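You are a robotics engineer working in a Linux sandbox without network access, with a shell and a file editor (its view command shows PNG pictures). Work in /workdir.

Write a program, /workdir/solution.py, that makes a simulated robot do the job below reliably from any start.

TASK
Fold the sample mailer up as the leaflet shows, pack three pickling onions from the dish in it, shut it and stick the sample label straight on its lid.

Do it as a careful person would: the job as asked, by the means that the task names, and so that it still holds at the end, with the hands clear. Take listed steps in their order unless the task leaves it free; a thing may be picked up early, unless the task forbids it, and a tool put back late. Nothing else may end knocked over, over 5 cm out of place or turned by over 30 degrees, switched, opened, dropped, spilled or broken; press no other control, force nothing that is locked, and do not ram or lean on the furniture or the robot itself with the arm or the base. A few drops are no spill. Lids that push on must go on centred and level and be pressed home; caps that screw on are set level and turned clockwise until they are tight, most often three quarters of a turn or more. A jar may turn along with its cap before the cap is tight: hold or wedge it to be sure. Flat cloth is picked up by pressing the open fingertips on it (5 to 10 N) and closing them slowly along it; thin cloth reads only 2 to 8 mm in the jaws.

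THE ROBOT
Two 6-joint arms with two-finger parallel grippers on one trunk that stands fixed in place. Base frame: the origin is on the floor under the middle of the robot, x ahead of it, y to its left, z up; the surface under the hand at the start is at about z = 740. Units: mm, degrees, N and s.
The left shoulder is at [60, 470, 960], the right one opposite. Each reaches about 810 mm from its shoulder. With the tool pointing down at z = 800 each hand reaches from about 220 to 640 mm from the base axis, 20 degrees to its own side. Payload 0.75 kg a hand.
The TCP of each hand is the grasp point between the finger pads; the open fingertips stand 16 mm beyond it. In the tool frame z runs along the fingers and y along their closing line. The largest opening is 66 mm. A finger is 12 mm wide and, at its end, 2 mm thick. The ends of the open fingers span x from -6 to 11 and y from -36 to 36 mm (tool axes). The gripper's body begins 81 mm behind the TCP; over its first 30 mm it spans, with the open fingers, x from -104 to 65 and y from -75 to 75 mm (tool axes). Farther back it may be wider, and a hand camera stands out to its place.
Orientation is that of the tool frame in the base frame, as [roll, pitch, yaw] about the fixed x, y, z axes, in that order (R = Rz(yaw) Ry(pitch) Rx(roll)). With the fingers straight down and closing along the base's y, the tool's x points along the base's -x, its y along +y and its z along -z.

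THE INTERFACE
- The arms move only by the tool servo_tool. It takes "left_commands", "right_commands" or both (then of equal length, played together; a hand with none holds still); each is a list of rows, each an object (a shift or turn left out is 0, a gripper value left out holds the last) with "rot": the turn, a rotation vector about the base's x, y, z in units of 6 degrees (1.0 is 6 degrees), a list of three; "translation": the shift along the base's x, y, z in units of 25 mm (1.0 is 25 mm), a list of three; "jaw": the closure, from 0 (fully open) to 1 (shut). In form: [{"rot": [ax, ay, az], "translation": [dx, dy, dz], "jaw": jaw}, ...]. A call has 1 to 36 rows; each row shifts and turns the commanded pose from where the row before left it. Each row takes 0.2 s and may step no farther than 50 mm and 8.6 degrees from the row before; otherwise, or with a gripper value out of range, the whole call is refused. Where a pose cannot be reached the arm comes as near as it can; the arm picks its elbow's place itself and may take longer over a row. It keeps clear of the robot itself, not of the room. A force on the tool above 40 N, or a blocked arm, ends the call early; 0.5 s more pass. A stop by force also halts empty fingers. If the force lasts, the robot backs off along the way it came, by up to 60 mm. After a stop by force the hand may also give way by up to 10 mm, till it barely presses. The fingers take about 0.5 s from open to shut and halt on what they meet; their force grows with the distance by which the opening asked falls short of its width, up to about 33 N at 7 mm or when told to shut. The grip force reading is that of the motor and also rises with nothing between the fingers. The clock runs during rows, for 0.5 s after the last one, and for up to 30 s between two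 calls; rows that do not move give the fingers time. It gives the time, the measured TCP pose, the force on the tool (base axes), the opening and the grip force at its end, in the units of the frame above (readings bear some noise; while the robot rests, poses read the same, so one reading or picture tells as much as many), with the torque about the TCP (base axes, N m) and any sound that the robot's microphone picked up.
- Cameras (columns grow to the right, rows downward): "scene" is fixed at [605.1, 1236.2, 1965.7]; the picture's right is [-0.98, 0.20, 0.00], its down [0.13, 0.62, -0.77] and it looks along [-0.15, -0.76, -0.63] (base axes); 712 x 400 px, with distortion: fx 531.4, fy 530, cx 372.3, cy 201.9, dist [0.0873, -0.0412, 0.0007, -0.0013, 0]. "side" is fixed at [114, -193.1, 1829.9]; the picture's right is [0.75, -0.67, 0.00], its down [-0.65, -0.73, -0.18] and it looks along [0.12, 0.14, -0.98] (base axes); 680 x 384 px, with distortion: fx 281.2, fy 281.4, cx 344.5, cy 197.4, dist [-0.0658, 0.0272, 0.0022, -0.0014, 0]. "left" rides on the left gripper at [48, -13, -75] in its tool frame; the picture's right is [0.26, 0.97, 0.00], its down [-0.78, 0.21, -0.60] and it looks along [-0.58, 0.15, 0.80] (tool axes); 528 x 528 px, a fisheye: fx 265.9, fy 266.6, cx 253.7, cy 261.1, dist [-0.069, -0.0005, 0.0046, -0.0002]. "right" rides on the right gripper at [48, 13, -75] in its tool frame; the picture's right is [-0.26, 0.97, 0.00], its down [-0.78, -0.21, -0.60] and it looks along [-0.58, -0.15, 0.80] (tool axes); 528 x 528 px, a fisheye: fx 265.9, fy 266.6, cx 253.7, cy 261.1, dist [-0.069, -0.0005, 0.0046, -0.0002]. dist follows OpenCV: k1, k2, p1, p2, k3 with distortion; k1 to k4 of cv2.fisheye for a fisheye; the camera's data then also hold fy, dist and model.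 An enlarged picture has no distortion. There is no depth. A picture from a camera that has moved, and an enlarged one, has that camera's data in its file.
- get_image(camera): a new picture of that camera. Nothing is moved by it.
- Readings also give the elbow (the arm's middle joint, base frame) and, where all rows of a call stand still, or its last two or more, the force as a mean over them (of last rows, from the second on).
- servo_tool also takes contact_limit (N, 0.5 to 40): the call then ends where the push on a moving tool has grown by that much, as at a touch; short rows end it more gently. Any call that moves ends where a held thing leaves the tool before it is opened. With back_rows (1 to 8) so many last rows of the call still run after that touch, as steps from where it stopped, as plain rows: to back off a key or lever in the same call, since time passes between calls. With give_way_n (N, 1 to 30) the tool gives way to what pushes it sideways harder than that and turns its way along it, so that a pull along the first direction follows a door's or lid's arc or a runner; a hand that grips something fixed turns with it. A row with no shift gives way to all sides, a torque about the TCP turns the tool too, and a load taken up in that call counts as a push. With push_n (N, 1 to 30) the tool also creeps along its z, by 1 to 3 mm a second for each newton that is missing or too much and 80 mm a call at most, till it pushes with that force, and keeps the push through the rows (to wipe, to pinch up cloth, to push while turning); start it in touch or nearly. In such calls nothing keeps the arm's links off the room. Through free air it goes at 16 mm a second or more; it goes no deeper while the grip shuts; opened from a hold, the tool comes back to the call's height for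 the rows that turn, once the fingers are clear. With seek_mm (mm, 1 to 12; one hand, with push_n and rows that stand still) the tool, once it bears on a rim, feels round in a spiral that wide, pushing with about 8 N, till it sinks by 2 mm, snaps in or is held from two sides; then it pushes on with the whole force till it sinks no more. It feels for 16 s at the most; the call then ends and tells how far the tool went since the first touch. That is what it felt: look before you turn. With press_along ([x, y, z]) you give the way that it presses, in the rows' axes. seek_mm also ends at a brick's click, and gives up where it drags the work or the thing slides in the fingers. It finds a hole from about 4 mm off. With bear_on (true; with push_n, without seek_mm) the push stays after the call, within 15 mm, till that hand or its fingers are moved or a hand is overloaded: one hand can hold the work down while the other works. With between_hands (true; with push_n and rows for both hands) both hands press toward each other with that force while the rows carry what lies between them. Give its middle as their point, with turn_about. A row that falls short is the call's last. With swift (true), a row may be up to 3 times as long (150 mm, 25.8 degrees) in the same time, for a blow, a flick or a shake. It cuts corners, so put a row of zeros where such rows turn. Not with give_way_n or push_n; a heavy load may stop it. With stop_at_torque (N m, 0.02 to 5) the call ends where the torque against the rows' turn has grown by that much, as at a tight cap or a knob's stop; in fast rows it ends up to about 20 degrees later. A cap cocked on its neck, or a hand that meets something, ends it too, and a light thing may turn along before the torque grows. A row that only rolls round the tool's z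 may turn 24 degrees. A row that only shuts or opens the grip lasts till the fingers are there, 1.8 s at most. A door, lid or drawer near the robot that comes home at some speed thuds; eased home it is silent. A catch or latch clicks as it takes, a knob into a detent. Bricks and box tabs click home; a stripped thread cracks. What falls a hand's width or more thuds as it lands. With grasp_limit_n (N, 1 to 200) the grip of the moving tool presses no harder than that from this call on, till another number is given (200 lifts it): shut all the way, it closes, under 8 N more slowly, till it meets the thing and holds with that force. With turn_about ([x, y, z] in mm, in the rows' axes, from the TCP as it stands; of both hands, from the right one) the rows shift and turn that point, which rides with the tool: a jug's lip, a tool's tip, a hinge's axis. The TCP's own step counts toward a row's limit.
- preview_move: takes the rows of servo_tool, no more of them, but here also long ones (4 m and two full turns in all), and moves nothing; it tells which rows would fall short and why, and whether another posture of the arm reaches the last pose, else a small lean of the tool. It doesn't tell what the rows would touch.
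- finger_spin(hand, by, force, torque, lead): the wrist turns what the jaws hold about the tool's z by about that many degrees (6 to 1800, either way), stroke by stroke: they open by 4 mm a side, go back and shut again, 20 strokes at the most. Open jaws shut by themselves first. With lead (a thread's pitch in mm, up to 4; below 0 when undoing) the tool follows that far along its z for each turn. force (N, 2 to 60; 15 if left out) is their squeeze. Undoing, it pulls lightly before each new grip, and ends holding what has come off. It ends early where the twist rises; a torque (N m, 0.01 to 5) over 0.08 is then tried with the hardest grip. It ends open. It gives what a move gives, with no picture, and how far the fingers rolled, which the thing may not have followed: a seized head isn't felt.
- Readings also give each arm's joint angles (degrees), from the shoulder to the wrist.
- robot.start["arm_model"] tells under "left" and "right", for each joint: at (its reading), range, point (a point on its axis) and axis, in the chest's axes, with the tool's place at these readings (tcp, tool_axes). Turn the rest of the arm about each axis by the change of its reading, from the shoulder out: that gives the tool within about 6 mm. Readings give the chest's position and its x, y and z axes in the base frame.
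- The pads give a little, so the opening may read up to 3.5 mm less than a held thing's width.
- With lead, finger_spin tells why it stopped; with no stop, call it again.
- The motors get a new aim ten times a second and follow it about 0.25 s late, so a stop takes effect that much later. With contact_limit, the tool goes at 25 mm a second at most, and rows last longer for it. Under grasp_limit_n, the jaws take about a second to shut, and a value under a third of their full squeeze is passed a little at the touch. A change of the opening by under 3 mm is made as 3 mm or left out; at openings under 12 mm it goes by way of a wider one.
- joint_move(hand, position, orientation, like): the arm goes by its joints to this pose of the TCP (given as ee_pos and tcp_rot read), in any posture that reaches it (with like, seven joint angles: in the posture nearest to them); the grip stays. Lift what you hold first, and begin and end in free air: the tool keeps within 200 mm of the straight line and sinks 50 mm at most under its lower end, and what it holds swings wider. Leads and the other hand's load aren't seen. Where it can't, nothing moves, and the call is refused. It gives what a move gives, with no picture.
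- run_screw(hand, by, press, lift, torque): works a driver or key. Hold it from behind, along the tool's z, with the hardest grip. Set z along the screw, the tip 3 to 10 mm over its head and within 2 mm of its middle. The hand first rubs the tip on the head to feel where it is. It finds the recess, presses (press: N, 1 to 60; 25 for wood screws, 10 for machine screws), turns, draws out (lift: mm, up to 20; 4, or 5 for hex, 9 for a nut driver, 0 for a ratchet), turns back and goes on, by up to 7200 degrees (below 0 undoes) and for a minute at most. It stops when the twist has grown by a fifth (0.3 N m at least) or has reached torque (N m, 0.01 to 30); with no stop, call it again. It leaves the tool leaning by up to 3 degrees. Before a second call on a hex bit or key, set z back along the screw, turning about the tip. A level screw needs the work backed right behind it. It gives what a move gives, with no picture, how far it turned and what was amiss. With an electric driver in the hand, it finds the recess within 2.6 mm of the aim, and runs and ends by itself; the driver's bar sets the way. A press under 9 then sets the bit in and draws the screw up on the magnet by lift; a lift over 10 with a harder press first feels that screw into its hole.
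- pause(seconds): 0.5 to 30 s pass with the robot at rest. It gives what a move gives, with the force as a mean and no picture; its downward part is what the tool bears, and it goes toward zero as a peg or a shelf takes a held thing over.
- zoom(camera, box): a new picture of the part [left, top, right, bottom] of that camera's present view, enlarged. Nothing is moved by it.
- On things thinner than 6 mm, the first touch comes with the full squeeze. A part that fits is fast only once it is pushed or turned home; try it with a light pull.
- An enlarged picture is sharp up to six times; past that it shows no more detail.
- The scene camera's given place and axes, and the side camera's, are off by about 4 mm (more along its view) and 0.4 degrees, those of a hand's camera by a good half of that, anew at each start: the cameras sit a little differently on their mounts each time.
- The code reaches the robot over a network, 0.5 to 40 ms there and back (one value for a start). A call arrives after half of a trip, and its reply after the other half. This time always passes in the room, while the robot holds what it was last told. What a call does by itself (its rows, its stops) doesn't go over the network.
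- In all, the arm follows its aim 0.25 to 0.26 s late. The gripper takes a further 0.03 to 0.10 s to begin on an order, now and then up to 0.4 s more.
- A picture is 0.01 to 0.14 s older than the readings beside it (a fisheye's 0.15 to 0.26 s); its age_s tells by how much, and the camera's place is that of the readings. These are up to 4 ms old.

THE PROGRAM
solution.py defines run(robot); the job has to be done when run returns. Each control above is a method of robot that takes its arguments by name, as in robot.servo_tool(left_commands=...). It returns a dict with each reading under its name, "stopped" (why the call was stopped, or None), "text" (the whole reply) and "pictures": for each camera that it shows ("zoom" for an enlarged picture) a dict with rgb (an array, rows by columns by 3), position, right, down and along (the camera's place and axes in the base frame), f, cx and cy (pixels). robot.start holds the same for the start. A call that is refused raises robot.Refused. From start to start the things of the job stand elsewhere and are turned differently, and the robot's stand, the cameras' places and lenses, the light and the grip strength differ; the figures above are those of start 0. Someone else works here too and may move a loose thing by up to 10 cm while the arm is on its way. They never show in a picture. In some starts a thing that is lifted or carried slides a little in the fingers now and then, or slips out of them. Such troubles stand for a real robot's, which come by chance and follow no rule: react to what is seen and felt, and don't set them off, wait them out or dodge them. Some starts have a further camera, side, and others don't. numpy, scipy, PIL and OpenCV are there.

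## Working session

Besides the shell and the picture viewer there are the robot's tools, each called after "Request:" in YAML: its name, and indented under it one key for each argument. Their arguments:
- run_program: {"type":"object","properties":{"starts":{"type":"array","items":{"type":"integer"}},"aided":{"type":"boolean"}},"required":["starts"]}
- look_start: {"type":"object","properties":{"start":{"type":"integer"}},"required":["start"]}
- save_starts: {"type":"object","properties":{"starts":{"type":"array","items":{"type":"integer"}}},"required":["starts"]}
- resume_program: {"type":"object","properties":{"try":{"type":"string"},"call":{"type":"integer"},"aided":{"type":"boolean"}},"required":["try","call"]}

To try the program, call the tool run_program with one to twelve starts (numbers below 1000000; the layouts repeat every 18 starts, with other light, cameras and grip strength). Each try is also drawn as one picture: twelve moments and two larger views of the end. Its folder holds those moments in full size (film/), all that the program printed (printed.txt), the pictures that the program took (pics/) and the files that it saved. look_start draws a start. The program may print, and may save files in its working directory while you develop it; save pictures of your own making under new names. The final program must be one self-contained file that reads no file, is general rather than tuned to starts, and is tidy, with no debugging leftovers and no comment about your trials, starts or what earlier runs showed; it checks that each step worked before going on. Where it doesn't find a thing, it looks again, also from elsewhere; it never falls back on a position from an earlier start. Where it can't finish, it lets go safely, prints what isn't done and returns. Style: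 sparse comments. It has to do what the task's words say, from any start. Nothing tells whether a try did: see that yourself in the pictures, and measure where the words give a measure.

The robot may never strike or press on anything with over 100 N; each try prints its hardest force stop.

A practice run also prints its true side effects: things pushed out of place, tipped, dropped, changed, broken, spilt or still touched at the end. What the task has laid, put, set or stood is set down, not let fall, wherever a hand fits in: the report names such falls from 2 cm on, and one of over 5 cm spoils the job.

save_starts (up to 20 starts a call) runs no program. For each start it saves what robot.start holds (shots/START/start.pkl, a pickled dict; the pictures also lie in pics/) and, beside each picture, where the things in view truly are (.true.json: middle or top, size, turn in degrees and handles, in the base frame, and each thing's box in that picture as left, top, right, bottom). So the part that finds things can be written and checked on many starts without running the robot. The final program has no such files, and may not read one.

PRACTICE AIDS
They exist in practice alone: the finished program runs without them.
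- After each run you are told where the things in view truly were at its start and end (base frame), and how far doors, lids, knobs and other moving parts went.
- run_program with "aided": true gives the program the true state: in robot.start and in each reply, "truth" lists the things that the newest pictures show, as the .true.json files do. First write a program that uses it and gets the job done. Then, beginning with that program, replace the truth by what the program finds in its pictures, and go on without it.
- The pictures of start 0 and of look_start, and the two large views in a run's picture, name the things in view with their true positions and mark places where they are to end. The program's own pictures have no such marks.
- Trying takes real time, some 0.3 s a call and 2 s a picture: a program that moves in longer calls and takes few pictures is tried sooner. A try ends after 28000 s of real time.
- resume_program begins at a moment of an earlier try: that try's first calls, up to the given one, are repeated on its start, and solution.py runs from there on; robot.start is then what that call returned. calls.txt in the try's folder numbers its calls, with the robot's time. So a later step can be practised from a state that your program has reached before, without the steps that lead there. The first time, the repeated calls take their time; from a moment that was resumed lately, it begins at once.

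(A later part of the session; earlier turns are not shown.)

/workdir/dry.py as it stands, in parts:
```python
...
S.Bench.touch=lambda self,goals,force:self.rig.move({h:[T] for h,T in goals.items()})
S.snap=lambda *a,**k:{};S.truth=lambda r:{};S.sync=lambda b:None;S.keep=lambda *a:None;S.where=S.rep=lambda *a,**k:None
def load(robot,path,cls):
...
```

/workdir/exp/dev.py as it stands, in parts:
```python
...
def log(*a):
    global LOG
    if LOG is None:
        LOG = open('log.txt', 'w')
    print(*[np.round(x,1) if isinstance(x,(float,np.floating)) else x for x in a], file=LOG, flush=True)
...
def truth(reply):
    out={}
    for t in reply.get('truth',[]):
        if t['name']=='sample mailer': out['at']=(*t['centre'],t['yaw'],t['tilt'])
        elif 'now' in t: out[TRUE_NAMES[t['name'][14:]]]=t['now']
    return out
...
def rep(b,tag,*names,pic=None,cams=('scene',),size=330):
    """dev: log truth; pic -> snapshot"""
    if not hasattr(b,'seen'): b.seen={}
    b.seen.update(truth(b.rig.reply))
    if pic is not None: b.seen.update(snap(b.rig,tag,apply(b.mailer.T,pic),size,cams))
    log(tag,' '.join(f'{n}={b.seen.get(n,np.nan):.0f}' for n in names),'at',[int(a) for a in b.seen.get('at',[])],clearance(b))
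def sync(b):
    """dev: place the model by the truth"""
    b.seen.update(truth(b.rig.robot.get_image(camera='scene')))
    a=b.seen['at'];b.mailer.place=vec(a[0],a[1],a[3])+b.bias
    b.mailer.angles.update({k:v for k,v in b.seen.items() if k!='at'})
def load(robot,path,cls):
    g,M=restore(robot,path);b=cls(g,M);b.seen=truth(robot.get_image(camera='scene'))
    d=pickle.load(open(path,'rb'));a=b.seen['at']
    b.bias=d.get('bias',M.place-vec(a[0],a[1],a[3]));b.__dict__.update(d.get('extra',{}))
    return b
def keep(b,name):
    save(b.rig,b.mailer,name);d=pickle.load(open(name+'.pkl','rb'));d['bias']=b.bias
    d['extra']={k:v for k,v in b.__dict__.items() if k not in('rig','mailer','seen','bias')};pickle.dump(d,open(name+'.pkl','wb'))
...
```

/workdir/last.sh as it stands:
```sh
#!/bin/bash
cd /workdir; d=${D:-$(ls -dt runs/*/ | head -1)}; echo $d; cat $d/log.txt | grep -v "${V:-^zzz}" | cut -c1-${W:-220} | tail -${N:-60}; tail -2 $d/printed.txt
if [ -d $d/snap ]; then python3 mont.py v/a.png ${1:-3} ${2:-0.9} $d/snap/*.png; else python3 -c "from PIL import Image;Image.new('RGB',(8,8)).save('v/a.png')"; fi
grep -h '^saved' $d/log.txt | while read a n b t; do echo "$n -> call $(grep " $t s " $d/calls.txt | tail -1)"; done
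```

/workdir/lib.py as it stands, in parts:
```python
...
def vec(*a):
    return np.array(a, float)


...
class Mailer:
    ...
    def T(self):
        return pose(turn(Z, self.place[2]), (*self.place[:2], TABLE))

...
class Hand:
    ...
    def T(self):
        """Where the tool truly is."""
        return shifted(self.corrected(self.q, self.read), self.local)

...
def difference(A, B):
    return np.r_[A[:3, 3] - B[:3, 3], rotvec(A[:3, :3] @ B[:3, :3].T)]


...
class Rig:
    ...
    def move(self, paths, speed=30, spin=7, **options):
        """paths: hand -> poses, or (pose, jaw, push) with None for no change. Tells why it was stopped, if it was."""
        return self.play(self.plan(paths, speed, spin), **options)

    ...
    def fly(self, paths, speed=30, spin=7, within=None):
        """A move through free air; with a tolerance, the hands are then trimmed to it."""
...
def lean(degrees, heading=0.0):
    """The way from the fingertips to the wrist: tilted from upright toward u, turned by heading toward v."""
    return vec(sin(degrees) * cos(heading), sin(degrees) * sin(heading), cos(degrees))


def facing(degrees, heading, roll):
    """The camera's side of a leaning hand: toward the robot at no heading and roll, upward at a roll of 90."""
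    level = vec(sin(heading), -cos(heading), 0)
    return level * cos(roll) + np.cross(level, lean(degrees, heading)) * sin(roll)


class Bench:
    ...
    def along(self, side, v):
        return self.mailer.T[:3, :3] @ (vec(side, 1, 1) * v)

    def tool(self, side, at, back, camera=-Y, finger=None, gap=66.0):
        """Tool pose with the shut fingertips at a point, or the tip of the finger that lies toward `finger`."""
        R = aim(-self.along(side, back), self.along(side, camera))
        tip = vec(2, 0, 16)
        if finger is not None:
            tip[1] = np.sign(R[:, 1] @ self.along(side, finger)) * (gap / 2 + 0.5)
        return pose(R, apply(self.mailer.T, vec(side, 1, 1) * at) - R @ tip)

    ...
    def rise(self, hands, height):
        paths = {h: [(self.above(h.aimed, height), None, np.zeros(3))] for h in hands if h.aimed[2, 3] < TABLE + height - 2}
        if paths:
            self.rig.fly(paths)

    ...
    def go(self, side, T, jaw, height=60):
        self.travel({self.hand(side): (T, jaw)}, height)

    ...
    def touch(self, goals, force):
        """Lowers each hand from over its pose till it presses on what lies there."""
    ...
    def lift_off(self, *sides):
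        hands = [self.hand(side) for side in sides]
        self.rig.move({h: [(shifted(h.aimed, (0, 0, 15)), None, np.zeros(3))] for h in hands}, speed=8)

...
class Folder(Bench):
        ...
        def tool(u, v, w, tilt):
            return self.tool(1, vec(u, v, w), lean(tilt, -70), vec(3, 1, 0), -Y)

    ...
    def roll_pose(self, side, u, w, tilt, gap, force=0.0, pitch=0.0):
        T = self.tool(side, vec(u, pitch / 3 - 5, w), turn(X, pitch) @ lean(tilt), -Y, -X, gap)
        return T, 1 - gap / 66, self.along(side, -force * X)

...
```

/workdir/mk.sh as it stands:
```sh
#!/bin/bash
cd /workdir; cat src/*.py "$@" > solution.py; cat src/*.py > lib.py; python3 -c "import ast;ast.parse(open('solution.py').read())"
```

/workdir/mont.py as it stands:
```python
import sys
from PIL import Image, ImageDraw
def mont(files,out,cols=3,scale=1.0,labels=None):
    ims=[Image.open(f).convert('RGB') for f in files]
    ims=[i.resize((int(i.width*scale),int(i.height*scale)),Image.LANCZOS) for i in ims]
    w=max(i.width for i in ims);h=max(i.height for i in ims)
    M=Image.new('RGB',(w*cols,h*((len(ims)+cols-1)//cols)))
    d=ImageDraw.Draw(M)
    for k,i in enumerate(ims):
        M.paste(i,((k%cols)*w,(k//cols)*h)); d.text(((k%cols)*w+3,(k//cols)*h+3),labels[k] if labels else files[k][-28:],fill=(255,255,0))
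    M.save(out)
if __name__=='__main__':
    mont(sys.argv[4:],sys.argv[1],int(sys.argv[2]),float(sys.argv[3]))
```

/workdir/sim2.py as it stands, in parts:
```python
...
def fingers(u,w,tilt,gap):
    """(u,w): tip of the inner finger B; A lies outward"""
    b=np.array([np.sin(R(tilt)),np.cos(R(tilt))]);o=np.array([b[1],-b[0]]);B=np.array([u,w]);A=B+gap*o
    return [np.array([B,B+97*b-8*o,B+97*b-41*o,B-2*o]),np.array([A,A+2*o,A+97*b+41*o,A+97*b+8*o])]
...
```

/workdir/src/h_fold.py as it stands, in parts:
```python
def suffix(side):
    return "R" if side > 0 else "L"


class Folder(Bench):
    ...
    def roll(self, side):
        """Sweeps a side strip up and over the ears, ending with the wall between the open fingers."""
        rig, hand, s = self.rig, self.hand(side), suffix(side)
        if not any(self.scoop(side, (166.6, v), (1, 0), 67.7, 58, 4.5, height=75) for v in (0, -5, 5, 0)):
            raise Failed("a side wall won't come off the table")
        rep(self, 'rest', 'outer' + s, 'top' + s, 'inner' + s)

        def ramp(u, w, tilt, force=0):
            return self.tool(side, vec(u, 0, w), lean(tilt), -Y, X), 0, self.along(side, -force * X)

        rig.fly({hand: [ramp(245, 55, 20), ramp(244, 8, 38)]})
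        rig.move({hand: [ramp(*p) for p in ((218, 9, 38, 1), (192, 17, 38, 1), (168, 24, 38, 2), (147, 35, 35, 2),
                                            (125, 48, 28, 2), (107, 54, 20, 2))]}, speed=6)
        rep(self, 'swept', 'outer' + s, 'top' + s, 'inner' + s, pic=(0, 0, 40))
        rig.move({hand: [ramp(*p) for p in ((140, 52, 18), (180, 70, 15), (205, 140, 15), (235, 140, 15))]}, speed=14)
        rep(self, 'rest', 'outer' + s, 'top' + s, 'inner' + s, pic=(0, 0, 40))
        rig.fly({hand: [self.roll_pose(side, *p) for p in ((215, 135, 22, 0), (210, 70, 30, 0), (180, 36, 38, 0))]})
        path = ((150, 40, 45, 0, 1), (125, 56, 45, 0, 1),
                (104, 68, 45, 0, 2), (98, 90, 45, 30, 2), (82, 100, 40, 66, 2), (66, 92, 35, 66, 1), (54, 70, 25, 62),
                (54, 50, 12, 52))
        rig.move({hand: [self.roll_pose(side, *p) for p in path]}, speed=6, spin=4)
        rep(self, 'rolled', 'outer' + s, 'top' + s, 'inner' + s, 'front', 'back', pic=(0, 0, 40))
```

Request:
resume_program:
  try: "058_start7"
  call: 288
  aided: true

```text
start 7: the program ran to its end; ended at 462 s after 24 calls; force stops 0; side effects: ship box left side is still touched; ship box left inner is still touched; ship box right front ear is still touched; picture: runs/061_start7/film.png
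truly, at the start (base frame, mm): sample mailer middle [338.0, -23.0, 741.0], turned -60.0 degrees; pickling onion middle [272.0, 278.0, 764.0], turned -90.0 degrees; sample mailer inside top [341.0, -21.0, 743.0], turned -60.0 degrees; pickling onion middle [348.0, 272.0, 765.0], turned -90.0 degrees; pickling onion middle [424.0, 277.0, 763.0], turned -90.0 degrees; sample label middle [338.0, -425.0, 815.0], turned -69.0 degrees; sample mailer front wall middle [261.0, -67.0, 741.0], turned to 0.0 degrees (shut 90.0, open 0.0); sample mailer right outer wall middle [403.0, -136.0, 741.0], turned to -0.0 degrees (shut 90.0, open 0.0); sample mailer right front ear middle [322.0, -170.0, 741.0], turned to -0.0 degrees (shut 90.0, open 0.0); dish middle [348.0, 277.0, 749.0], turned -90.0 degrees; sample mailer right wall top middle [421.0, -167.0, 741.0], turned to 0.0 degrees (shut 90.0, open 0.0); sample mailer left back ear middle [353.0, 125.0, 741.0], turned to 0.0 degrees (shut 90.0, open 0.0); sample mailer left lid wing middle [435.0, 162.0, 741.0], turned to 0.0 degrees (shut 90.0, open 0.0); sample mailer back wall middle [415.0, 22.0, 741.0], turned to -0.0 degrees (shut 90.0, open 0.0); sample mailer right back ear middle [473.0, -83.0, 741.0], turned to 0.0 degrees (shut 90.0, open 0.0); sample mailer right inner wall middle [439.0, -198.0, 741.0], turned to 0.0 degrees (shut 90.0, open 0.0)
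truly, at the end (base frame, mm): sample mailer middle [414.0, -30.0, 741.0], turned -84.0 degrees; pickling onion middle [272.0, 278.0, 764.0], turned -90.0 degrees; sample mailer inside top [418.0, -30.0, 743.0], turned -84.0 degrees; pickling onion middle [343.0, 278.0, 765.0], turned -87.0 degrees; pickling onion middle [424.0, 276.0, 763.0], turned -90.0 degrees; sample label middle [338.0, -425.0, 815.0], turned -69.0 degrees; sample mailer left inner wall middle [406.0, 47.0, 785.0], turned to 114.5 degrees (shut 90.0, open 0.0); sample mailer left outer wall middle [404.0, 68.0, 774.0], turned to 89.5 degrees (shut 90.0, open 0.0); sample mailer left wall top middle [404.0, 66.0, 809.0], turned to 33.2 degrees (shut 90.0, open 0.0); sample mailer left front ear middle [374.0, 61.0, 772.0], turned to 89.5 degrees (shut 90.0, open 0.0); sample mailer left back ear middle [445.0, 69.0, 778.0], turned to 89.3 degrees (shut 90.0, open 0.0); sample mailer right front ear middle [392.0, -139.0, 772.0], turned to 65.0 degrees (shut 90.0, open 0.0); sample mailer right back ear middle [468.0, -131.0, 778.0], turned to 64.0 degrees (shut 90.0, open 0.0); sample mailer right outer wall middle [428.0, -160.0, 742.0], turned to 0.4 degrees (shut 90.0, open 0.0); sample mailer front wall middle [359.0, -36.0, 774.0], turned to 91.5 degrees (shut 90.0, open 0.0); sample mailer right lid wing middle [511.0, -131.0, 858.0], turned to 10.5 degrees (shut 90.0, open 0.0)
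truly, parts that move: sample mailer front wall turns from 90 (shut) to 0 (open) degrees: 0 at the start, 0 to 91.7 on the way, 91.5 at the end; sample mailer right outer wall turns from 90 (shut) to 0 (open) degrees: -0 at the start, -0 to 0.4 on the way, 0.4 at the end; sample mailer right front ear turns from 90 (shut) to 0 (open) degrees: -0 at the start, -0 to 65.9 on the way, 65 at the end; sample mailer right wall top turns from 90 (shut) to 0 (open) degrees: 0 at the start, 0 to 0 on the way, 0 at the end; sample mailer left back ear turns from 90 (shut) to 0 (open) degrees: 0 at the start, 0 to 89.5 on the way, 89.3 at the end; sample mailer left lid wing turns from 90 (shut) to 0 (open) degrees: 0 at the start, -0.4 to 0 on the way, -0.4 at the end; sample mailer back wall turns from 90 (shut) to 0 (open) degrees: -0 at the start, -0 to 66.3 on the way, 66.3 at the end; sample mailer right back ear turns from 90 (shut) to 0 (open) degrees: 0 at the start, 0 to 67.1 on the way, 64 at the end
```

```bash
cd /workdir && W=150 ./last.sh 3 0.7
```

```text
runs/061_start7/
over outerL=88 topL=12 innerL=112 front=71 back=66 frontearR=66 backearR=67 at [413, -29, 741, -83, 0] 
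p0 outerL=88 topL=12 innerL=112 front=71 back=66 frontearR=66 backearR=67 at [413, -29, 741, -83, 0] 
[-0.7 -1.5 -5.5 -0.4  0.3  0.4]
p1 outerL=88 topL=12 innerL=112 front=71 back=66 frontearR=64 backearR=66 at [413, -29, 742, -83, 0] 
[-1.  -2.6 -3.9 -0.7  0.4  0.5]
p2 outerL=88 topL=11 innerL=112 front=82 back=66 frontearR=57 backearR=64 at [413, -29, 742, -83, 0] 
[ 0.7 -4.6 -4.4 -0.7  0.3  0.3]
p3 outerL=88 topL=11 innerL=112 front=92 back=66 frontearR=54 backearR=64 at [413, -29, 741, -83, 0] 
[ 0.5 -4.7 -5.1 -1.1  0.3  0.2]
p4 outerL=88 topL=12 innerL=112 front=92 back=66 frontearR=64 backearR=64 at [413, -29, 741, -83, 0] 
[-1.9 -1.6 -5.5 -0.8  1.9  0.5]
saved s9 t 455.3
q0 outerL=90 topL=20 innerL=120 front=92 back=66 frontearR=65 backearR=64 at [414, -30, 741, -84, 0] 
35.9 12.7 False
q1 outerL=90 topL=26 innerL=118 front=92 back=66 frontearR=65 backearR=64 at [414, -30, 741, -84, 0] 
33.7 17.9 False
q2 outerL=90 topL=31 innerL=115 front=92 back=66 frontearR=65 backearR=64 at [414, -30, 741, -84, 0] 
32.6 18.1 False
q3 outerL=90 topL=33 innerL=115 front=92 back=66 frontearR=65 backearR=64 at [414, -30, 741, -84, 0] 
31.8 19.6 False
q4 outerL=90 topL=33 innerL=114 front=92 back=66 frontearR=65 backearR=64 at [414, -30, 741, -84, 0] 
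31.8 18.9 False
saved s10 t 462.2
s9 -> call 306 455.3 s zoom
s10 -> call 312 462.2 s zoom
```

View /workdir/v/a.png

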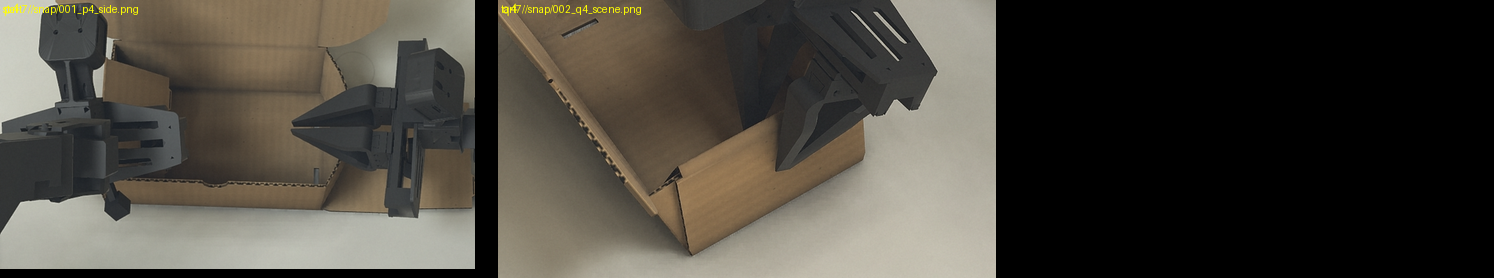

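```bash
cd /workdir && cat > exp/e17.py <<'E'

def run(robot):
    b=load(robot,'/workdir/runs/058_start7/s8.pkl',Folder);g=b.rig;L,R=g.hands;sync(b)
    N=('outerL','topL','innerL','front','back','frontearR','backearR')
    def at(u,w,gap,f=0,t=74):
        return b.tool(1,vec(u,4,w),lean(t,-6),facing(t,-6,-90)),1-gap/66,-f*Z
    g.move({L:[b.roll_pose(-1,52,72,22,62,0,26)]},speed=6,spin=4)
    b.go(1,at(130,100,66)[0],0,120);g.fly({R:[at(62,92,66)[0]]},within=1.5);rep(b,'over',*N)
    b.touch({R:at(62,72,66)[0]},14);rep(b,'on',*N)
    for k,p in enumerate(((62,70.5,46,16),(62,68.5,26,16),(62,66.5,6,16))):
        g.move({R:[at(*p)]*2},speed=4);rep(b,f'p{k}',*N,pic=(20,0,40) if k==2 else None,size=240,cams=('side',));log(difference(R.T,R.aimed))
    keep(b,'s9')
    for k,p in enumerate(((54,50,12,52),(68,30,6,34),(76,26,4,26),(83,24,2,18),(89,22,0,11),(92,22,0,4))):
        g.move({L:[b.roll_pose(-1,*p,0,26)]*2},speed=4,spin=4,grasp_limit_n=20);rep(b,f'q{k}',*N,pic=(-70,0,40) if k==5 else None,size=160)
        log(L.width,g.reply.get('left_grasp_force'),'click' in g.reply.get('text',''))
    keep(b,'s10')
E
./mk.sh exp/dev.py exp/e17.py; ANG="dict(back=90,front=90,outerL=88,topL=12,innerL=110)" LIM=6 python3 dry.py 2>&1 | grep '!\|FAIL' | cut -c1-200
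```

```text
  !  666 l:lump-lid 1, r:cam-wingR 3
  ! go>travel>rise 760 r:cam-tuck 5
  ! go>travel>swing 760 r:cam-wingR -2, r:fing-wingR -3
  !  683 r:fing-wingR -7
  !  666 r:fing-frontearR -2
  !  666 l:fing-outerL -1, l:fing-innerL -2
  !  666 l:fing-innerL -5
```

Request:
resume_program:
  try: "058_start7"
  call: 288
  aided: true

```text
start 7: the program ran to its end; ended at 468 s after 30 calls; force stops 0; side effects: ship box left side is still touched; ship box left inner is still touched; ship box right front ear is still touched; picture: runs/062_start7/film.png
truly, at the start (base frame, mm): sample mailer middle [338.0, -23.0, 741.0], turned -60.0 degrees; pickling onion middle [272.0, 278.0, 764.0], turned -90.0 degrees; sample mailer inside top [341.0, -21.0, 743.0], turned -60.0 degrees; pickling onion middle [348.0, 272.0, 765.0], turned -90.0 degrees; pickling onion middle [424.0, 277.0, 763.0], turned -90.0 degrees; sample label middle [338.0, -425.0, 815.0], turned -69.0 degrees; sample mailer front wall middle [261.0, -67.0, 741.0], turned to 0.0 degrees (shut 90.0, open 0.0); sample mailer right outer wall middle [403.0, -136.0, 741.0], turned to -0.0 degrees (shut 90.0, open 0.0); sample mailer right front ear middle [322.0, -170.0, 741.0], turned to -0.0 degrees (shut 90.0, open 0.0); dish middle [348.0, 277.0, 749.0], turned -90.0 degrees; sample mailer right wall top middle [421.0, -167.0, 741.0], turned to 0.0 degrees (shut 90.0, open 0.0); sample mailer left back ear middle [353.0, 125.0, 741.0], turned to 0.0 degrees (shut 90.0, open 0.0); sample mailer left lid wing middle [435.0, 162.0, 741.0], turned to 0.0 degrees (shut 90.0, open 0.0); sample mailer back wall middle [415.0, 22.0, 741.0], turned to -0.0 degrees (shut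 90.0, open 0.0); sample mailer right back ear middle [473.0, -83.0, 741.0], turned to 0.0 degrees (shut 90.0, open 0.0); sample mailer right inner wall middle [439.0, -198.0, 741.0], turned to 0.0 degrees (shut 90.0, open 0.0)
truly, at the end (base frame, mm): sample mailer middle [414.0, -33.0, 741.0], turned -82.0 degrees; pickling onion middle [272.0, 278.0, 764.0], turned -90.0 degrees; sample mailer inside top [418.0, -33.0, 743.0], turned -82.0 degrees; pickling onion middle [343.0, 278.0, 765.0], turned -87.0 degrees; pickling onion middle [424.0, 276.0, 763.0], turned -90.0 degrees; sample label middle [338.0, -425.0, 815.0], turned -69.0 degrees; sample mailer left inner wall middle [402.0, 53.0, 780.0], turned to 128.3 degrees (shut 90.0, open 0.0); sample mailer left outer wall middle [400.0, 64.0, 774.0], turned to 90.5 degrees (shut 90.0, open 0.0); sample mailer left front ear middle [370.0, 56.0, 772.0], turned to 90.2 degrees (shut 90.0, open 0.0); sample mailer left wall top middle [400.0, 61.0, 809.0], turned to 40.2 degrees (shut 90.0, open 0.0); sample mailer left back ear middle [435.0, 66.0, 775.0], turned to 89.9 degrees (shut 90.0, open 0.0); sample mailer right front ear middle [393.0, -149.0, 772.0], turned to 49.3 degrees (shut 90.0, open 0.0); sample mailer right back ear middle [465.0, -132.0, 775.0], turned to 65.5 degrees (shut 90.0, open 0.0); sample mailer right outer wall middle [432.0, -163.0, 742.0], turned to 0.8 degrees (shut 90.0, open 0.0); sample mailer right lid wing middle [495.0, -134.0, 861.0], turned to 10.5 degrees (shut 90.0, open 0.0); sample mailer front wall middle [358.0, -41.0, 774.0], turned to 91.4 degrees (shut 90.0, open 0.0)
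truly, parts that move: sample mailer front wall turns from 90 (shut) to 0 (open) degrees: 0 at the start, 0 to 92.5 on the way, 91.4 at the end; sample mailer right outer wall turns from 90 (shut) to 0 (open) degrees: -0 at the start, -0 to 2.4 on the way, 0.8 at the end; sample mailer right front ear turns from 90 (shut) to 0 (open) degrees: -0 at the start, -0 to 65.9 on the way, 49.3 at the end; sample mailer right wall top turns from 90 (shut) to 0 (open) degrees: 0 at the start, 0 to 0.3 on the way, 0.3 at the end; sample mailer left back ear turns from 90 (shut) to 0 (open) degrees: 0 at the start, 0 to 113.7 on the way, 89.9 at the end; sample mailer left lid wing turns from 90 (shut) to 0 (open) degrees: 0 at the start, -0.4 to 0 on the way, -0.4 at the end; sample mailer back wall turns from 90 (shut) to 0 (open) degrees: -0 at the start, -0 to 66.9 on the way, 66.9 at the end; sample mailer right back ear turns from 90 (shut) to 0 (open) degrees: 0 at the start, 0 to 67.1 on the way, 65.5 at the end
```

```bash
cd /workdir && W=150 ./last.sh 3 0.7
```

```text
runs/062_start7/
over outerL=74 topL=10 innerL=98 front=67 back=66 frontearR=59 backearR=67 at [415, -34, 741, -84, 0] 
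   touch right [ 9.   1.  -1.3 -1.7 -1.5] xy [ 0.4 -1. ] [-7.5 -4.   8.3]
on outerL=74 topL=10 innerL=97 front=68 back=67 frontearR=55 backearR=66 at [415, -34, 742, -83, 0] 
p0 outerL=73 topL=10 innerL=100 front=68 back=67 frontearR=52 backearR=66 at [415, -34, 743, -83, 1] 
[-0.8 -3.9 -1.5 -0.4  0.8 -0. ]
p1 outerL=72 topL=11 innerL=102 front=88 back=67 frontearR=48 backearR=66 at [415, -34, 745, -83, 2] 
[ 0.2 -5.3 -2.7 -0.7  2.  -0.6]
p2 outerL=73 topL=10 innerL=100 front=92 back=67 frontearR=48 backearR=66 at [416, -35, 743, -83, 1] 
[-2.7 -4.1 -2.2 -0.6  2.8 -0.2]
saved s9 t 458.2
q0 outerL=86 topL=8 innerL=104 front=92 back=67 frontearR=49 backearR=66 at [416, -35, 741, -83, 0] 
52.5 2.8 False
q1 outerL=90 topL=4 innerL=110 front=92 back=67 frontearR=49 backearR=66 at [416, -35, 741, -83, 0] 
50.7 19.9 False
q2 outerL=90 topL=5 innerL=110 front=92 back=67 frontearR=49 backearR=66 at [416, -35, 741, -83, 0] 
50.3 17.6 False
q3 outerL=90 topL=4 innerL=113 front=92 back=67 frontearR=50 backearR=66 at [416, -35, 741, -83, 0] 
48.8 15.9 False
q4 outerL=90 topL=3 innerL=116 front=92 back=67 frontearR=50 backearR=66 at [416, -35, 741, -83, 0] 
47.7 16.8 False
q5 outerL=90 topL=40 innerL=128 front=91 back=67 frontearR=49 backearR=66 at [414, -33, 741, -82, 0] 
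16.6 14.3 False
saved s10 t 468.2
s9 -> call 311 458.2 s zoom
s10 -> call 317 468.2 s servo_tool
```

View /workdir/v/a.png

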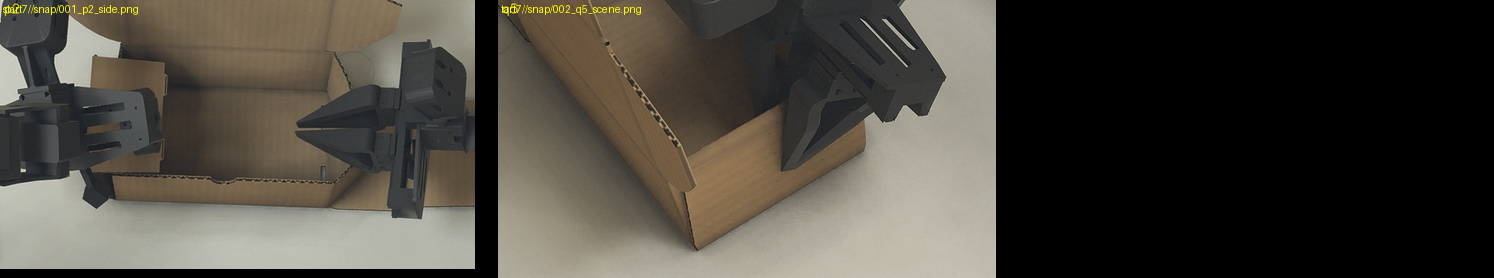

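```bash
cd /workdir
cat > exp/e17.py <<'E'

def ears(b):
    out={}
    r=b.rig.robot.get_image(camera='side');T=truth(r)
    for t in r['truth']:
        if 'right' in t['name'] and ' ear' in t['name']:
            out[t['name'][20:25]]=(t['centre'][2]-740,t['now'])
    return out,T.get('front'),T.get('back'),[int(a) for a in T.get('at',[])]
def run(robot):
    b=load(robot,'/workdir/runs/058_start7/s8.pkl',Folder);g=b.rig;L,R=g.hands;sync(b)
    N=('outerL','topL','innerL','front','back','frontearR','backearR')
    g.move({L:[b.roll_pose(-1,54,66,14,50,0,26),b.roll_pose(-1,54,80,18,48,0,26)]},speed=6,spin=4)
    def at(u,w,gap,f=0,fu=0,t=72):
        return b.tool(1,vec(u,dv,w),lean(t,-5),facing(t,-5,-90+roll)),1-gap/66,b.along(1,vec(-fu,0,-f))
    dv=roll=0
    b.go(1,at(150,100,66)[0],0,120)
    for dv,roll in ((4,0),(10,0),(-2,0),(4,3),(4,-3)):
        sync(b);g.fly({R:[at(64,86,66)[0]]},within=1.5);rep(b,f'over {dv} {roll}',*N)
        b.touch({R:at(64,71,66)[0]},14)
        g.move({R:[at(60,71,66,16,3),at(58,69.5,46,16,3)]},speed=4);log(difference(R.T,R.aimed),ears(b))
        g.move({R:[at(58,67.5,26,16,3),at(58,65.5,6,16,3)]},speed=4);log(difference(R.T,R.aimed),ears(b))
        rep(b,f'p',*N,pic=(20,0,40),size=240,cams=('side',))
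        g.move({R:[at(60,80,6),at(64,86,66)]},speed=6)
E
./mk.sh exp/dev.py exp/e17.py
```

```text
(no output)
```

Request:
resume_program:
  try: "058_start7"
  call: 288
  aided: true

```text
start 7: the program ran to its end; ended at 508 s after 85 calls; force stops 0; side effects: ship box left roll is still touched; ship box left inner is still touched; picture: runs/063_start7/film.png
truly, at the start (base frame, mm): sample mailer middle [338.0, -23.0, 741.0], turned -60.0 degrees; pickling onion middle [272.0, 278.0, 764.0], turned -90.0 degrees; sample mailer inside top [341.0, -21.0, 743.0], turned -60.0 degrees; pickling onion middle [348.0, 272.0, 765.0], turned -90.0 degrees; pickling onion middle [424.0, 277.0, 763.0], turned -90.0 degrees; sample label middle [338.0, -425.0, 815.0], turned -69.0 degrees; sample mailer front wall middle [261.0, -67.0, 741.0], turned to 0.0 degrees (shut 90.0, open 0.0); sample mailer right outer wall middle [403.0, -136.0, 741.0], turned to -0.0 degrees (shut 90.0, open 0.0); sample mailer right front ear middle [322.0, -170.0, 741.0], turned to -0.0 degrees (shut 90.0, open 0.0); dish middle [348.0, 277.0, 749.0], turned -90.0 degrees; sample mailer right wall top middle [421.0, -167.0, 741.0], turned to 0.0 degrees (shut 90.0, open 0.0); sample mailer left back ear middle [353.0, 125.0, 741.0], turned to 0.0 degrees (shut 90.0, open 0.0); sample mailer left lid wing middle [435.0, 162.0, 741.0], turned to 0.0 degrees (shut 90.0, open 0.0); sample mailer back wall middle [415.0, 22.0, 741.0], turned to -0.0 degrees (shut 90.0, open 0.0); sample mailer right back ear middle [473.0, -83.0, 741.0], turned to 0.0 degrees (shut 90.0, open 0.0); sample mailer right inner wall middle [439.0, -198.0, 741.0], turned to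 0.0 degrees (shut 90.0, open 0.0)
truly, at the end (base frame, mm): sample mailer middle [428.0, -43.0, 741.0], turned -81.0 degrees; pickling onion middle [272.0, 278.0, 764.0], turned -90.0 degrees; sample mailer inside top [432.0, -42.0, 743.0], turned -81.0 degrees; pickling onion middle [343.0, 278.0, 765.0], turned -87.0 degrees; pickling onion middle [424.0, 276.0, 763.0], turned -90.0 degrees; sample label middle [338.0, -425.0, 815.0], turned -69.0 degrees; sample mailer left inner wall middle [415.0, 40.0, 819.0], turned to 82.4 degrees (shut 90.0, open 0.0); sample mailer left wall top middle [410.0, 70.0, 808.0], turned to 7.6 degrees (shut 90.0, open 0.0); sample mailer left front ear middle [378.0, 47.0, 776.0], turned to 86.6 degrees (shut 90.0, open 0.0); sample mailer left outer wall middle [412.0, 62.0, 773.0], turned to 76.2 degrees (shut 90.0, open 0.0); sample mailer right front ear middle [408.0, -149.0, 776.0], turned to 74.4 degrees (shut 90.0, open 0.0); sample mailer right back ear middle [483.0, -140.0, 776.0], turned to 67.3 degrees (shut 90.0, open 0.0); sample mailer left back ear middle [450.0, 58.0, 777.0], turned to 86.1 degrees (shut 90.0, open 0.0); sample mailer right lid wing middle [518.0, -141.0, 861.0], turned to 10.9 degrees (shut 90.0, open 0.0); sample mailer left lid wing middle [488.0, 79.0, 860.0], turned to -1.2 degrees (shut 90.0, open 0.0); sample mailer right outer wall middle [449.0, -172.0, 742.0], turned to 0.0 degrees (shut 90.0, open 0.0)
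truly, parts that move: sample mailer front wall turns from 90 (shut) to 0 (open) degrees: 0 at the start, 0 to 92.5 on the way, 92.5 at the end; sample mailer right outer wall turns from 90 (shut) to 0 (open) degrees: -0 at the start, -0 to 0.5 on the way, 0 at the end; sample mailer right front ear turns from 90 (shut) to 0 (open) degrees: -0 at the start, -0 to 82.9 on the way, 74.4 at the end; sample mailer right wall top turns from 90 (shut) to 0 (open) degrees: 0 at the start, 0 to 0.3 on the way, 0.3 at the end; sample mailer left back ear turns from 90 (shut) to 0 (open) degrees: 0 at the start, 0 to 88.9 on the way, 86.1 at the end; sample mailer left lid wing turns from 90 (shut) to 0 (open) degrees: 0 at the start, -2.7 to 0 on the way, -1.2 at the end; sample mailer back wall turns from 90 (shut) to 0 (open) degrees: -0 at the start, -0 to 66.3 on the way, 66.3 at the end; sample mailer right back ear turns from 90 (shut) to 0 (open) degrees: 0 at the start, 0 to 80.6 on the way, 67.3 at the end
```

```bash
cd /workdir && W=150 ./last.sh 3 0.6
```

```text
runs/063_start7/
over 4 0 outerL=72 topL=9 innerL=91 front=71 back=66 frontearR=58 backearR=67 at [423, -47, 741, -83, 0] 
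   touch right [ 8.8  0.8 -1.3 -1.8 -1.8] xy [1.  0.9] [-7.7 -3.5  7.6]
[ 2.6 -5.2 -0.4 -0.2 -0.2  0.2] ({'back ': (38.0, 68.8), 'front': (36.0, 55.9)}, None, None, [423, -47, 741, -83, 0])
[-1.  -0.9 -1.7 -0.2  2.  -0.2] ({'front': (32.0, 62.1), 'back ': (36.0, 67.4)}, None, None, [423, -47, 741, -83, 0])
p outerL=72 topL=8 innerL=90 front=71 back=66 frontearR=62 backearR=67 at [423, -47, 741, -83, 0] 
over 10 0 outerL=72 topL=8 innerL=89 front=71 back=66 frontearR=61 backearR=67 at [423, -47, 741, -83, 0] 
   touch right [ 6.5  0.6 -0.4 -0.6 -0.3] xy [ 1.9 -0.3] [-7.  -3.5  9.5]
[ 3.6 -5.4 -1.  -0.1 -2.3  0.5] ({'back ': (34.0, 72.4), 'front': (32.0, 61.1)}, None, None, [423, -47, 741, -83, 0])
[ 5.7 -4.2  0.2 -0.3 -2.7  0.1] ({'back ': (32.0, 74.7), 'front': (35.0, 61.2)}, None, None, [423, -47, 742, -83, 0])
p outerL=72 topL=8 innerL=88 front=71 back=66 frontearR=61 backearR=75 at [423, -47, 742, -83, 0] 
over -2 0 outerL=72 topL=8 innerL=87 front=71 back=66 frontearR=61 backearR=67 at [423, -48, 741, -83, 0] 
   touch right [ 8.6  0.1 -0.4 -0.3 -0.1] xy [ 1.7 -0.4] [-7.5 -2.9  9.7]
[ 1.  -7.3 -1.6 -0.2  1.  -0.3] ({'front': (33.0, 58.0), 'back ': (34.0, 68.0)}, None, None, [423, -48, 741, -83, 0])
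[-6.7  1.7  1.1 -0.3  3.1  0.5] ({'front': (32.0, 72.2), 'back ': (36.0, 67.4)}, 92.5, None, [427, -44, 741, -82, 0])
p outerL=75 topL=8 innerL=85 front=92 back=66 frontearR=72 backearR=67 at [427, -44, 741, -82, 0] 
over 4 3 outerL=75 topL=8 innerL=84 front=92 back=66 frontearR=72 backearR=67 at [427, -44, 741, -82, 0] 
   touch right [8.1 2.9 2.7] xy [ 0.6 -0.1] [-7.  -3.5  7.1]
[-3.1 -1.9 -4.1 -0.5 -1.9  1.5] ({'front': (33.0, 82.9), 'back ': (32.0, 80.6)}, None, None, [427, -44, 741, -82, 0])
[-4.   1.  -3.8 -0.7  1.5  0.6] ({'front': (32.0, 79.6), 'back ': (36.0, 67.4)}, 92.5, None, [428, -42, 741, -81, 0])
p outerL=76 topL=8 innerL=83 front=92 back=66 frontearR=80 backearR=67 at [428, -42, 741, -81, 0] 
over 4 -3 outerL=76 topL=8 innerL=83 front=92 back=66 frontearR=74 backearR=67 at [428, -43, 741, -81, 0] 
   touch right [ 7.8  0.3 -0.8 -0.9 -1. ] xy [ 2.6 -0.3] [-6.2 -3.1  9. ]
[ 3.3 -6.3 -2.4 -0.2  1.5 -0.7] ({'back ': (34.0, 70.0), 'front': (32.0, 73.7)}, None, None, [428, -43, 741, -81, 0])
[-6.2  1.4 -1.7 -0.6  3.2  0.6] ({'front': (32.0, 77.8), 'back ': (36.0, 67.4)}, 92.5, None, [428, -43, 741, -81, 0])
p outerL=76 topL=8 innerL=82 front=92 back=66 frontearR=78 backearR=67 at [428, -43, 741, -81, 0] 
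```

View /workdir/v/a.png

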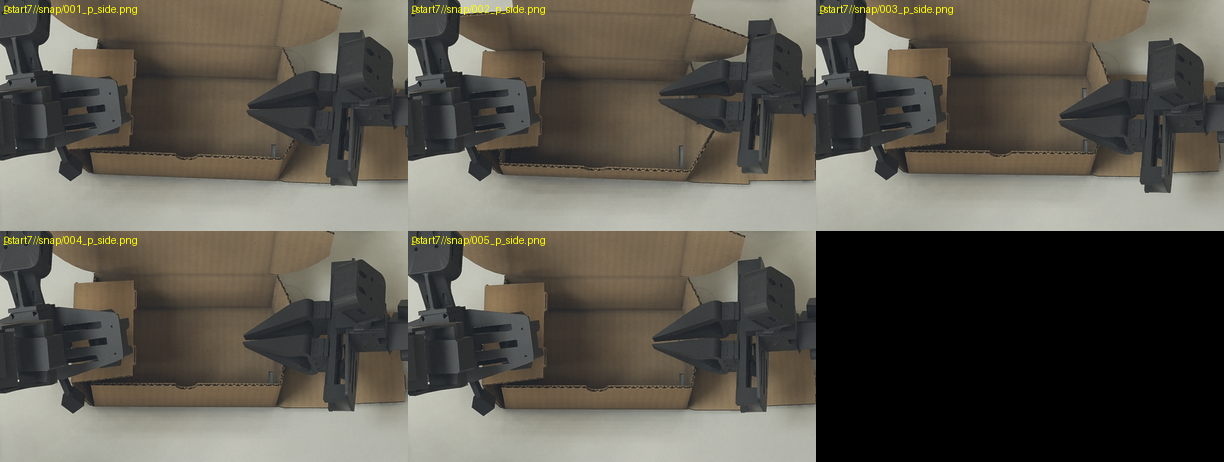

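```bash
cd /workdir
python3 - <<'E'
s=open('/workdir/src/h_fold.py').read()
i=s.index("        path = ((150, 40, 45, 0, 1)")
s=s[:i]+'''        path = ((150, 40, 45, 0, 1), (125, 56, 45, 0, 1), (104, 68, 45, 0, 2), (98, 90, 45, 30, 2),
                (84, 100, 40, 66, 2, 8), (72, 92, 33, 66, 1, 18), (66, 78, 25, 58, 0, 26))
        rig.move({hand: [self.roll_pose(side, *p) for p in path]}, speed=6, spin=4)
        rep(self, 'rolled', 'outer' + s, 'top' + s, 'inner' + s, 'front', 'back', pic=(0, 0, 40))

    def ear_pose(self, side, u, w, gap, force=0.0):
        T = self.tool(side, vec(u, 5, w), lean(72, -5), facing(72, -5, -90))
        return T, 1 - gap / 66, self.along(side, vec(-0.2, 0, -1) * force)

    def square(self, side):
        """Draws the front and back walls upright by pressing on one side's ears and closing the fingers."""
        rig, hand = self.rig, self.hand(side)
        rig.fly({hand: [self.ear_pose(side, 64, 86, 66)]}, within=1.5)
        self.touch({hand: self.ear_pose(side, 64, 71, 66)[0]}, 14)
        rig.move({hand: [self.ear_pose(side, *p, 16) for p in ((60, 71, 66), (58, 69.5, 46), (58, 67.5, 28))]}, speed=3)

    def pinch(self, side):
        rig, hand, s = self.rig, self.hand(side), suffix(side)
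        for p in ((64, 60, 18, 48), (68, 40, 8, 38), (76, 28, 4, 26), (83, 24, 2, 18), (89, 22, 0, 11), (92, 22, 0, 4)):
            rig.move({hand: [self.roll_pose(side, *p, 0, 26)] * 2}, speed=4, spin=4, grasp_limit_n=20)
            rep(self, 'pinch', 'outer' + s, 'top' + s, 'inner' + s)
            log(hand.width, rig.reply.get(hand.name + '_grasp_force'), 'click' in rig.reply.get('text', ''))
'''
open('/workdir/src/h_fold.py','w').write(s)
open('/workdir/exp/dev.py','a').write('''def ears(b):
    r=b.rig.robot.get_image(camera='side' if 'side' in b.rig.views else 'scene')
    log('   ears',{t['name'][14:-4]:(t['centre'][2]-740,t['now']) for t in r['truth'] if t['name'].endswith(' ear')})
''')
s=open('/workdir/dry.py').read().replace("S.where=S.rep=","S.ears=S.where=S.rep=");open('/workdir/dry.py','w').write(s)
E
cat > exp/e17.py <<'E'

def run(robot):
    b=load(robot,'/workdir/runs/047_start7/s7.pkl',Folder);g=b.rig;L,R=g.hands;L.local[2]=0;b.bias=vec(2,0,0);sync(b)
    N=('outerL','topL','innerL')
    b.roll(-1);b.lift_off(1);b.rise([R],100);sync(b);rep(b,'off',*N);keep(b,'s8')
    b.go(1,b.ear_pose(1,150,100,66)[0],0,120);sync(b)
    b.square(1);ears(b);rep(b,'square',*N,pic=(0,0,40),size=240,cams=('side',));keep(b,'s9')
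    b.pinch(-1);ears(b);rep(b,'end',*N,pic=(-70,0,40),size=160);keep(b,'s10')
E
./mk.sh exp/dev.py exp/e17.py
```

```text
(no output)
```

Request:
resume_program:
  try: "047_start7"
  call: 254
  aided: true

```text
start 7: the program ran to its end; ended at 458 s after 57 calls; force stops 0; side effects: ship box left front ear is still touched; ship box right front ear is still touched; ship box right back ear is still touched; picture: runs/064_start7/film.png
truly, at the start (base frame, mm): sample mailer middle [338.0, -23.0, 741.0], turned -60.0 degrees; pickling onion middle [272.0, 278.0, 764.0], turned -90.0 degrees; sample mailer inside top [341.0, -21.0, 743.0], turned -60.0 degrees; pickling onion middle [348.0, 272.0, 765.0], turned -90.0 degrees; pickling onion middle [424.0, 277.0, 763.0], turned -90.0 degrees; sample label middle [338.0, -425.0, 815.0], turned -69.0 degrees; sample mailer front wall middle [261.0, -67.0, 741.0], turned to 0.0 degrees (shut 90.0, open 0.0); sample mailer right outer wall middle [403.0, -136.0, 741.0], turned to -0.0 degrees (shut 90.0, open 0.0); sample mailer right front ear middle [322.0, -170.0, 741.0], turned to -0.0 degrees (shut 90.0, open 0.0); dish middle [348.0, 277.0, 749.0], turned -90.0 degrees; sample mailer right wall top middle [421.0, -167.0, 741.0], turned to 0.0 degrees (shut 90.0, open 0.0); sample mailer left back ear middle [353.0, 125.0, 741.0], turned to 0.0 degrees (shut 90.0, open 0.0); sample mailer left lid wing middle [435.0, 162.0, 741.0], turned to 0.0 degrees (shut 90.0, open 0.0); sample mailer back wall middle [415.0, 22.0, 741.0], turned to -0.0 degrees (shut 90.0, open 0.0); sample mailer right back ear middle [473.0, -83.0, 741.0], turned to 0.0 degrees (shut 90.0, open 0.0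); sample mailer right inner wall middle [439.0, -198.0, 741.0], turned to 0.0 degrees (shut 90.0, open 0.0)
truly, at the end (base frame, mm): sample mailer middle [408.0, -33.0, 741.0], turned -83.0 degrees; pickling onion middle [272.0, 278.0, 764.0], turned -90.0 degrees; sample mailer inside top [412.0, -33.0, 743.0], turned -83.0 degrees; pickling onion middle [344.0, 277.0, 765.0], turned -87.0 degrees; pickling onion middle [424.0, 277.0, 763.0], turned -90.0 degrees; sample label middle [338.0, -425.0, 815.0], turned -69.0 degrees; sample mailer left front ear middle [365.0, 57.0, 773.0], turned to 90.0 degrees (shut 90.0, open 0.0); sample mailer left back ear middle [432.0, 75.0, 774.0], turned to 65.7 degrees (shut 90.0, open 0.0); sample mailer left outer wall middle [393.0, 97.0, 742.0], turned to 0.5 degrees (shut 90.0, open 0.0); sample mailer right back ear middle [455.0, -131.0, 774.0], turned to 71.4 degrees (shut 90.0, open 0.0); sample mailer right front ear middle [384.0, -146.0, 773.0], turned to 54.8 degrees (shut 90.0, open 0.0); sample mailer left wall top middle [389.0, 133.0, 742.0], turned to -0.5 degrees (shut 90.0, open 0.0); sample mailer right lid wing middle [480.0, -136.0, 862.0], turned to 10.5 degrees (shut 90.0, open 0.0); sample mailer right outer wall middle [424.0, -163.0, 742.0], turned to 0.7 degrees (shut 90.0, open 0.0); sample mailer back wall middle [466.0, -26.0, 774.0], turned to 86.6 degrees (shut 90.0, open 0.0); sample mailer front wall middle [351.0, -40.0, 774.0], turned to 88.3 degrees (shut 90.0, open 0.0)
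truly, parts that move: sample mailer front wall turns from 90 (shut) to 0 (open) degrees: 0 at the start, 0 to 88.3 on the way, 88.3 at the end; sample mailer right outer wall turns from 90 (shut) to 0 (open) degrees: -0 at the start, -0 to 3.2 on the way, 0.7 at the end; sample mailer right front ear turns from 90 (shut) to 0 (open) degrees: -0 at the start, -0 to 65.9 on the way, 54.8 at the end; sample mailer right wall top turns from 90 (shut) to 0 (open) degrees: 0 at the start, 0 to 0.4 on the way, 0.3 at the end; sample mailer left back ear turns from 90 (shut) to 0 (open) degrees: 0 at the start, 0 to 65.8 on the way, 65.7 at the end; sample mailer left lid wing turns from 90 (shut) to 0 (open) degrees: 0 at the start, -0.4 to 0 on the way, -0.4 at the end; sample mailer back wall turns from 90 (shut) to 0 (open) degrees: -0 at the start, -0 to 87.2 on the way, 86.6 at the end; sample mailer right back ear turns from 90 (shut) to 0 (open) degrees: 0 at the start, 0 to 71.4 on the way, 71.4 at the end
```

```bash
cd /workdir && rm -f $(ls -dt runs/*/ | head -1)/snap/00[12]*; W=150 ./last.sh 3 0.6
```

```text
runs/064_start7/
   touch left [ 5.5  3.1  1.9 -0.  -0. ] xy [-0.2 -2.4] [-2.5  4.  11.9]
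    edge err [-1.9 -3.2 -0.6] w 65.9 g 1.1 [412, -28, 741, -82, 0] 
    seat err [ 0.1 -1.8  0. ] w 57.4 g 4.3 [413, -29, 741, -82, 0] 
    top 51 True err [-4.1 -0.7 -1. ] w 51.4 g 3.0 [413, -29, 741, -83, 0] innerL=13 topL=13 outerL=2
    top err [ 1.7 -3.9 -1.2] w 50.7 g 0.1 [413, -29, 741, -83, 0] 
rest outerL=1 topL=-1 innerL=-1 at [413, -29, 741, -83, 0] 
swept outerL=1 topL=-1 innerL=-1 at [413, -29, 741, -83, 0] 
rest outerL=1 topL=-1 innerL=-1 at [413, -29, 741, -83, 0] 
rolled outerL=1 topL=-1 innerL=-1 front=71 back=70 at [413, -29, 741, -83, 0] 
off outerL=1 topL=-1 innerL=-1 at [411, -31, 741, -83, 0] 
saved s8 t 432.8
   touch right [ 5.4  0.9  0.2 -1.6 -1.7] xy [0.7 2.4] [-6.8 -5.7  6.4]
   ears {'left front': (33.0, 76.6), 'right back': (34.0, 70.3), 'left back': (34.0, 65.7), 'right front': (33.0, 53.5)}
square outerL=0 topL=-0 innerL=-1 at [409, -34, 741, -83, 0] r:rail-wingR 10
saved s9 t 448.5
pinch outerL=0 topL=-0 innerL=-1 at [409, -34, 741, -83, 0] r:rail-wingR 10
48.1 0.0 False
pinch outerL=0 topL=-0 innerL=-1 at [408, -33, 741, -83, 0] r:rail-wingR 9
37.7 0.2 False
pinch outerL=0 topL=-0 innerL=-1 at [408, -33, 741, -83, 0] r:rail-wingR 9
25.5 0.1 False
pinch outerL=0 topL=-0 innerL=-1 at [408, -33, 741, -83, 0] r:rail-wingR 9
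18.5 0.2 False
pinch outerL=0 topL=-0 innerL=-1 at [408, -33, 741, -83, 0] r:rail-wingR 9
11.5 0.1 False
pinch outerL=0 topL=-0 innerL=-1 at [408, -33, 741, -83, 0] r:rail-wingR 8
4.1 0.2 False
   ears {'left front': (33.0, 90.0), 'left back': (34.0, 65.7), 'right back': (34.0, 71.4), 'right front': (33.0, 54.8)}
end outerL=0 topL=-0 innerL=-1 at [408, -33, 741, -83, 0] r:rail-wingR 9
saved s10 t 457.6
s8 -> call 287 432.8 s get_image
s9 -> call 301 448.5 s servo_tool
s10 -> call 309 457.6 s servo_tool
```

View /workdir/v/a.png

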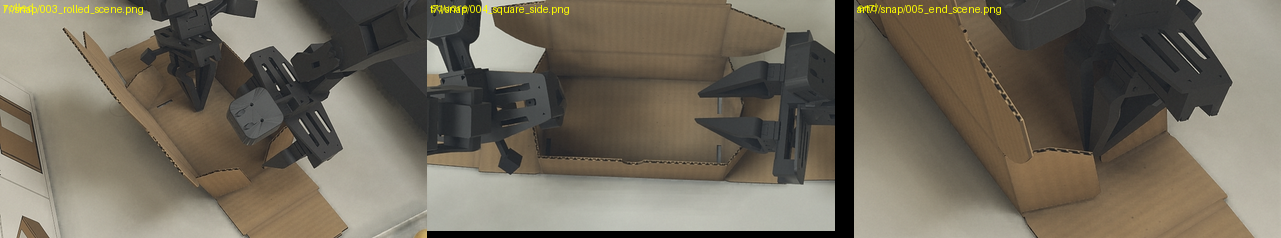

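```bash
cd /workdir
for r in runs/03[0-4]_* runs/04[5-9]_* runs/05[0-8]_*; do echo "$(basename $r): $(grep -oh '\(outer\|top\|inner\)[LR]=-\?[0-9]*' $r/log.txt | sed 's/outer./|o/;s/top./t/;s/inner./i/;s/=//' | tr '\n' ' ' | tr '|' '\n' | uniq | tr '\n' '|' | cut -c1-260)"; done
```

```text
030_start7: |o0 |
031_start7: |o0 |o1 |
032_start7: |o1 |
033_start7: i36 i46 |
034_start7: 
045_start7: i52 t19 |o4 |o0 t7 i24 |o1 t12 i36 |o7 t15 i44 |o37 t9 i24 |o66 t8 i24 |o86 t8 i24 |o84 t9 i25 |o88 t10 i30 |o92 t16 i42 |o95 t23 i69 |o90 t20 i114 |
046_start7: |o90 t23 i115 |o89 t27 i112 |o89 t28 i112 |o89 t25 i112 |
047_start7: 
048_start7: i15 t14 |o0 t-1 i1 |
049_start7: i37 t14 |o0 t3 i14 |o-0 t2 i16 |o0 t2 i16 |o-0 t2 i16 |o2 t4 i16 |o7 t7 i21 |
050_start7: |o1 t0 i-1 |
051_start7: 
052_start7: i20 t18 i33 t16 |o-0 t4 i11 |o0 t6 i14 |
053_start7: i16 t18 |o29 t105 i18 |o29 t54 i9 |o16 t130 i18 |
054_start7: i13 t13 |o2 |o-0 t2 i3 |o0 t2 i3 |
055_start7: i70 t3 |o0 t-1 i1 |o0 t-1 i35 |o0 t1 i35 |
056_start7: i37 t12 i58 t3 |o0 t-0 i29 |
057_start7: i14 t14 i46 t19 |o0 t6 i18 |o0 t7 i22 |
058_start7: i14 t14 i48 t14 |o0 t1 i19 |o77 t3 i20 |o90 t14 i109 |o88 t12 i111 |o88 t11 i109 |
```

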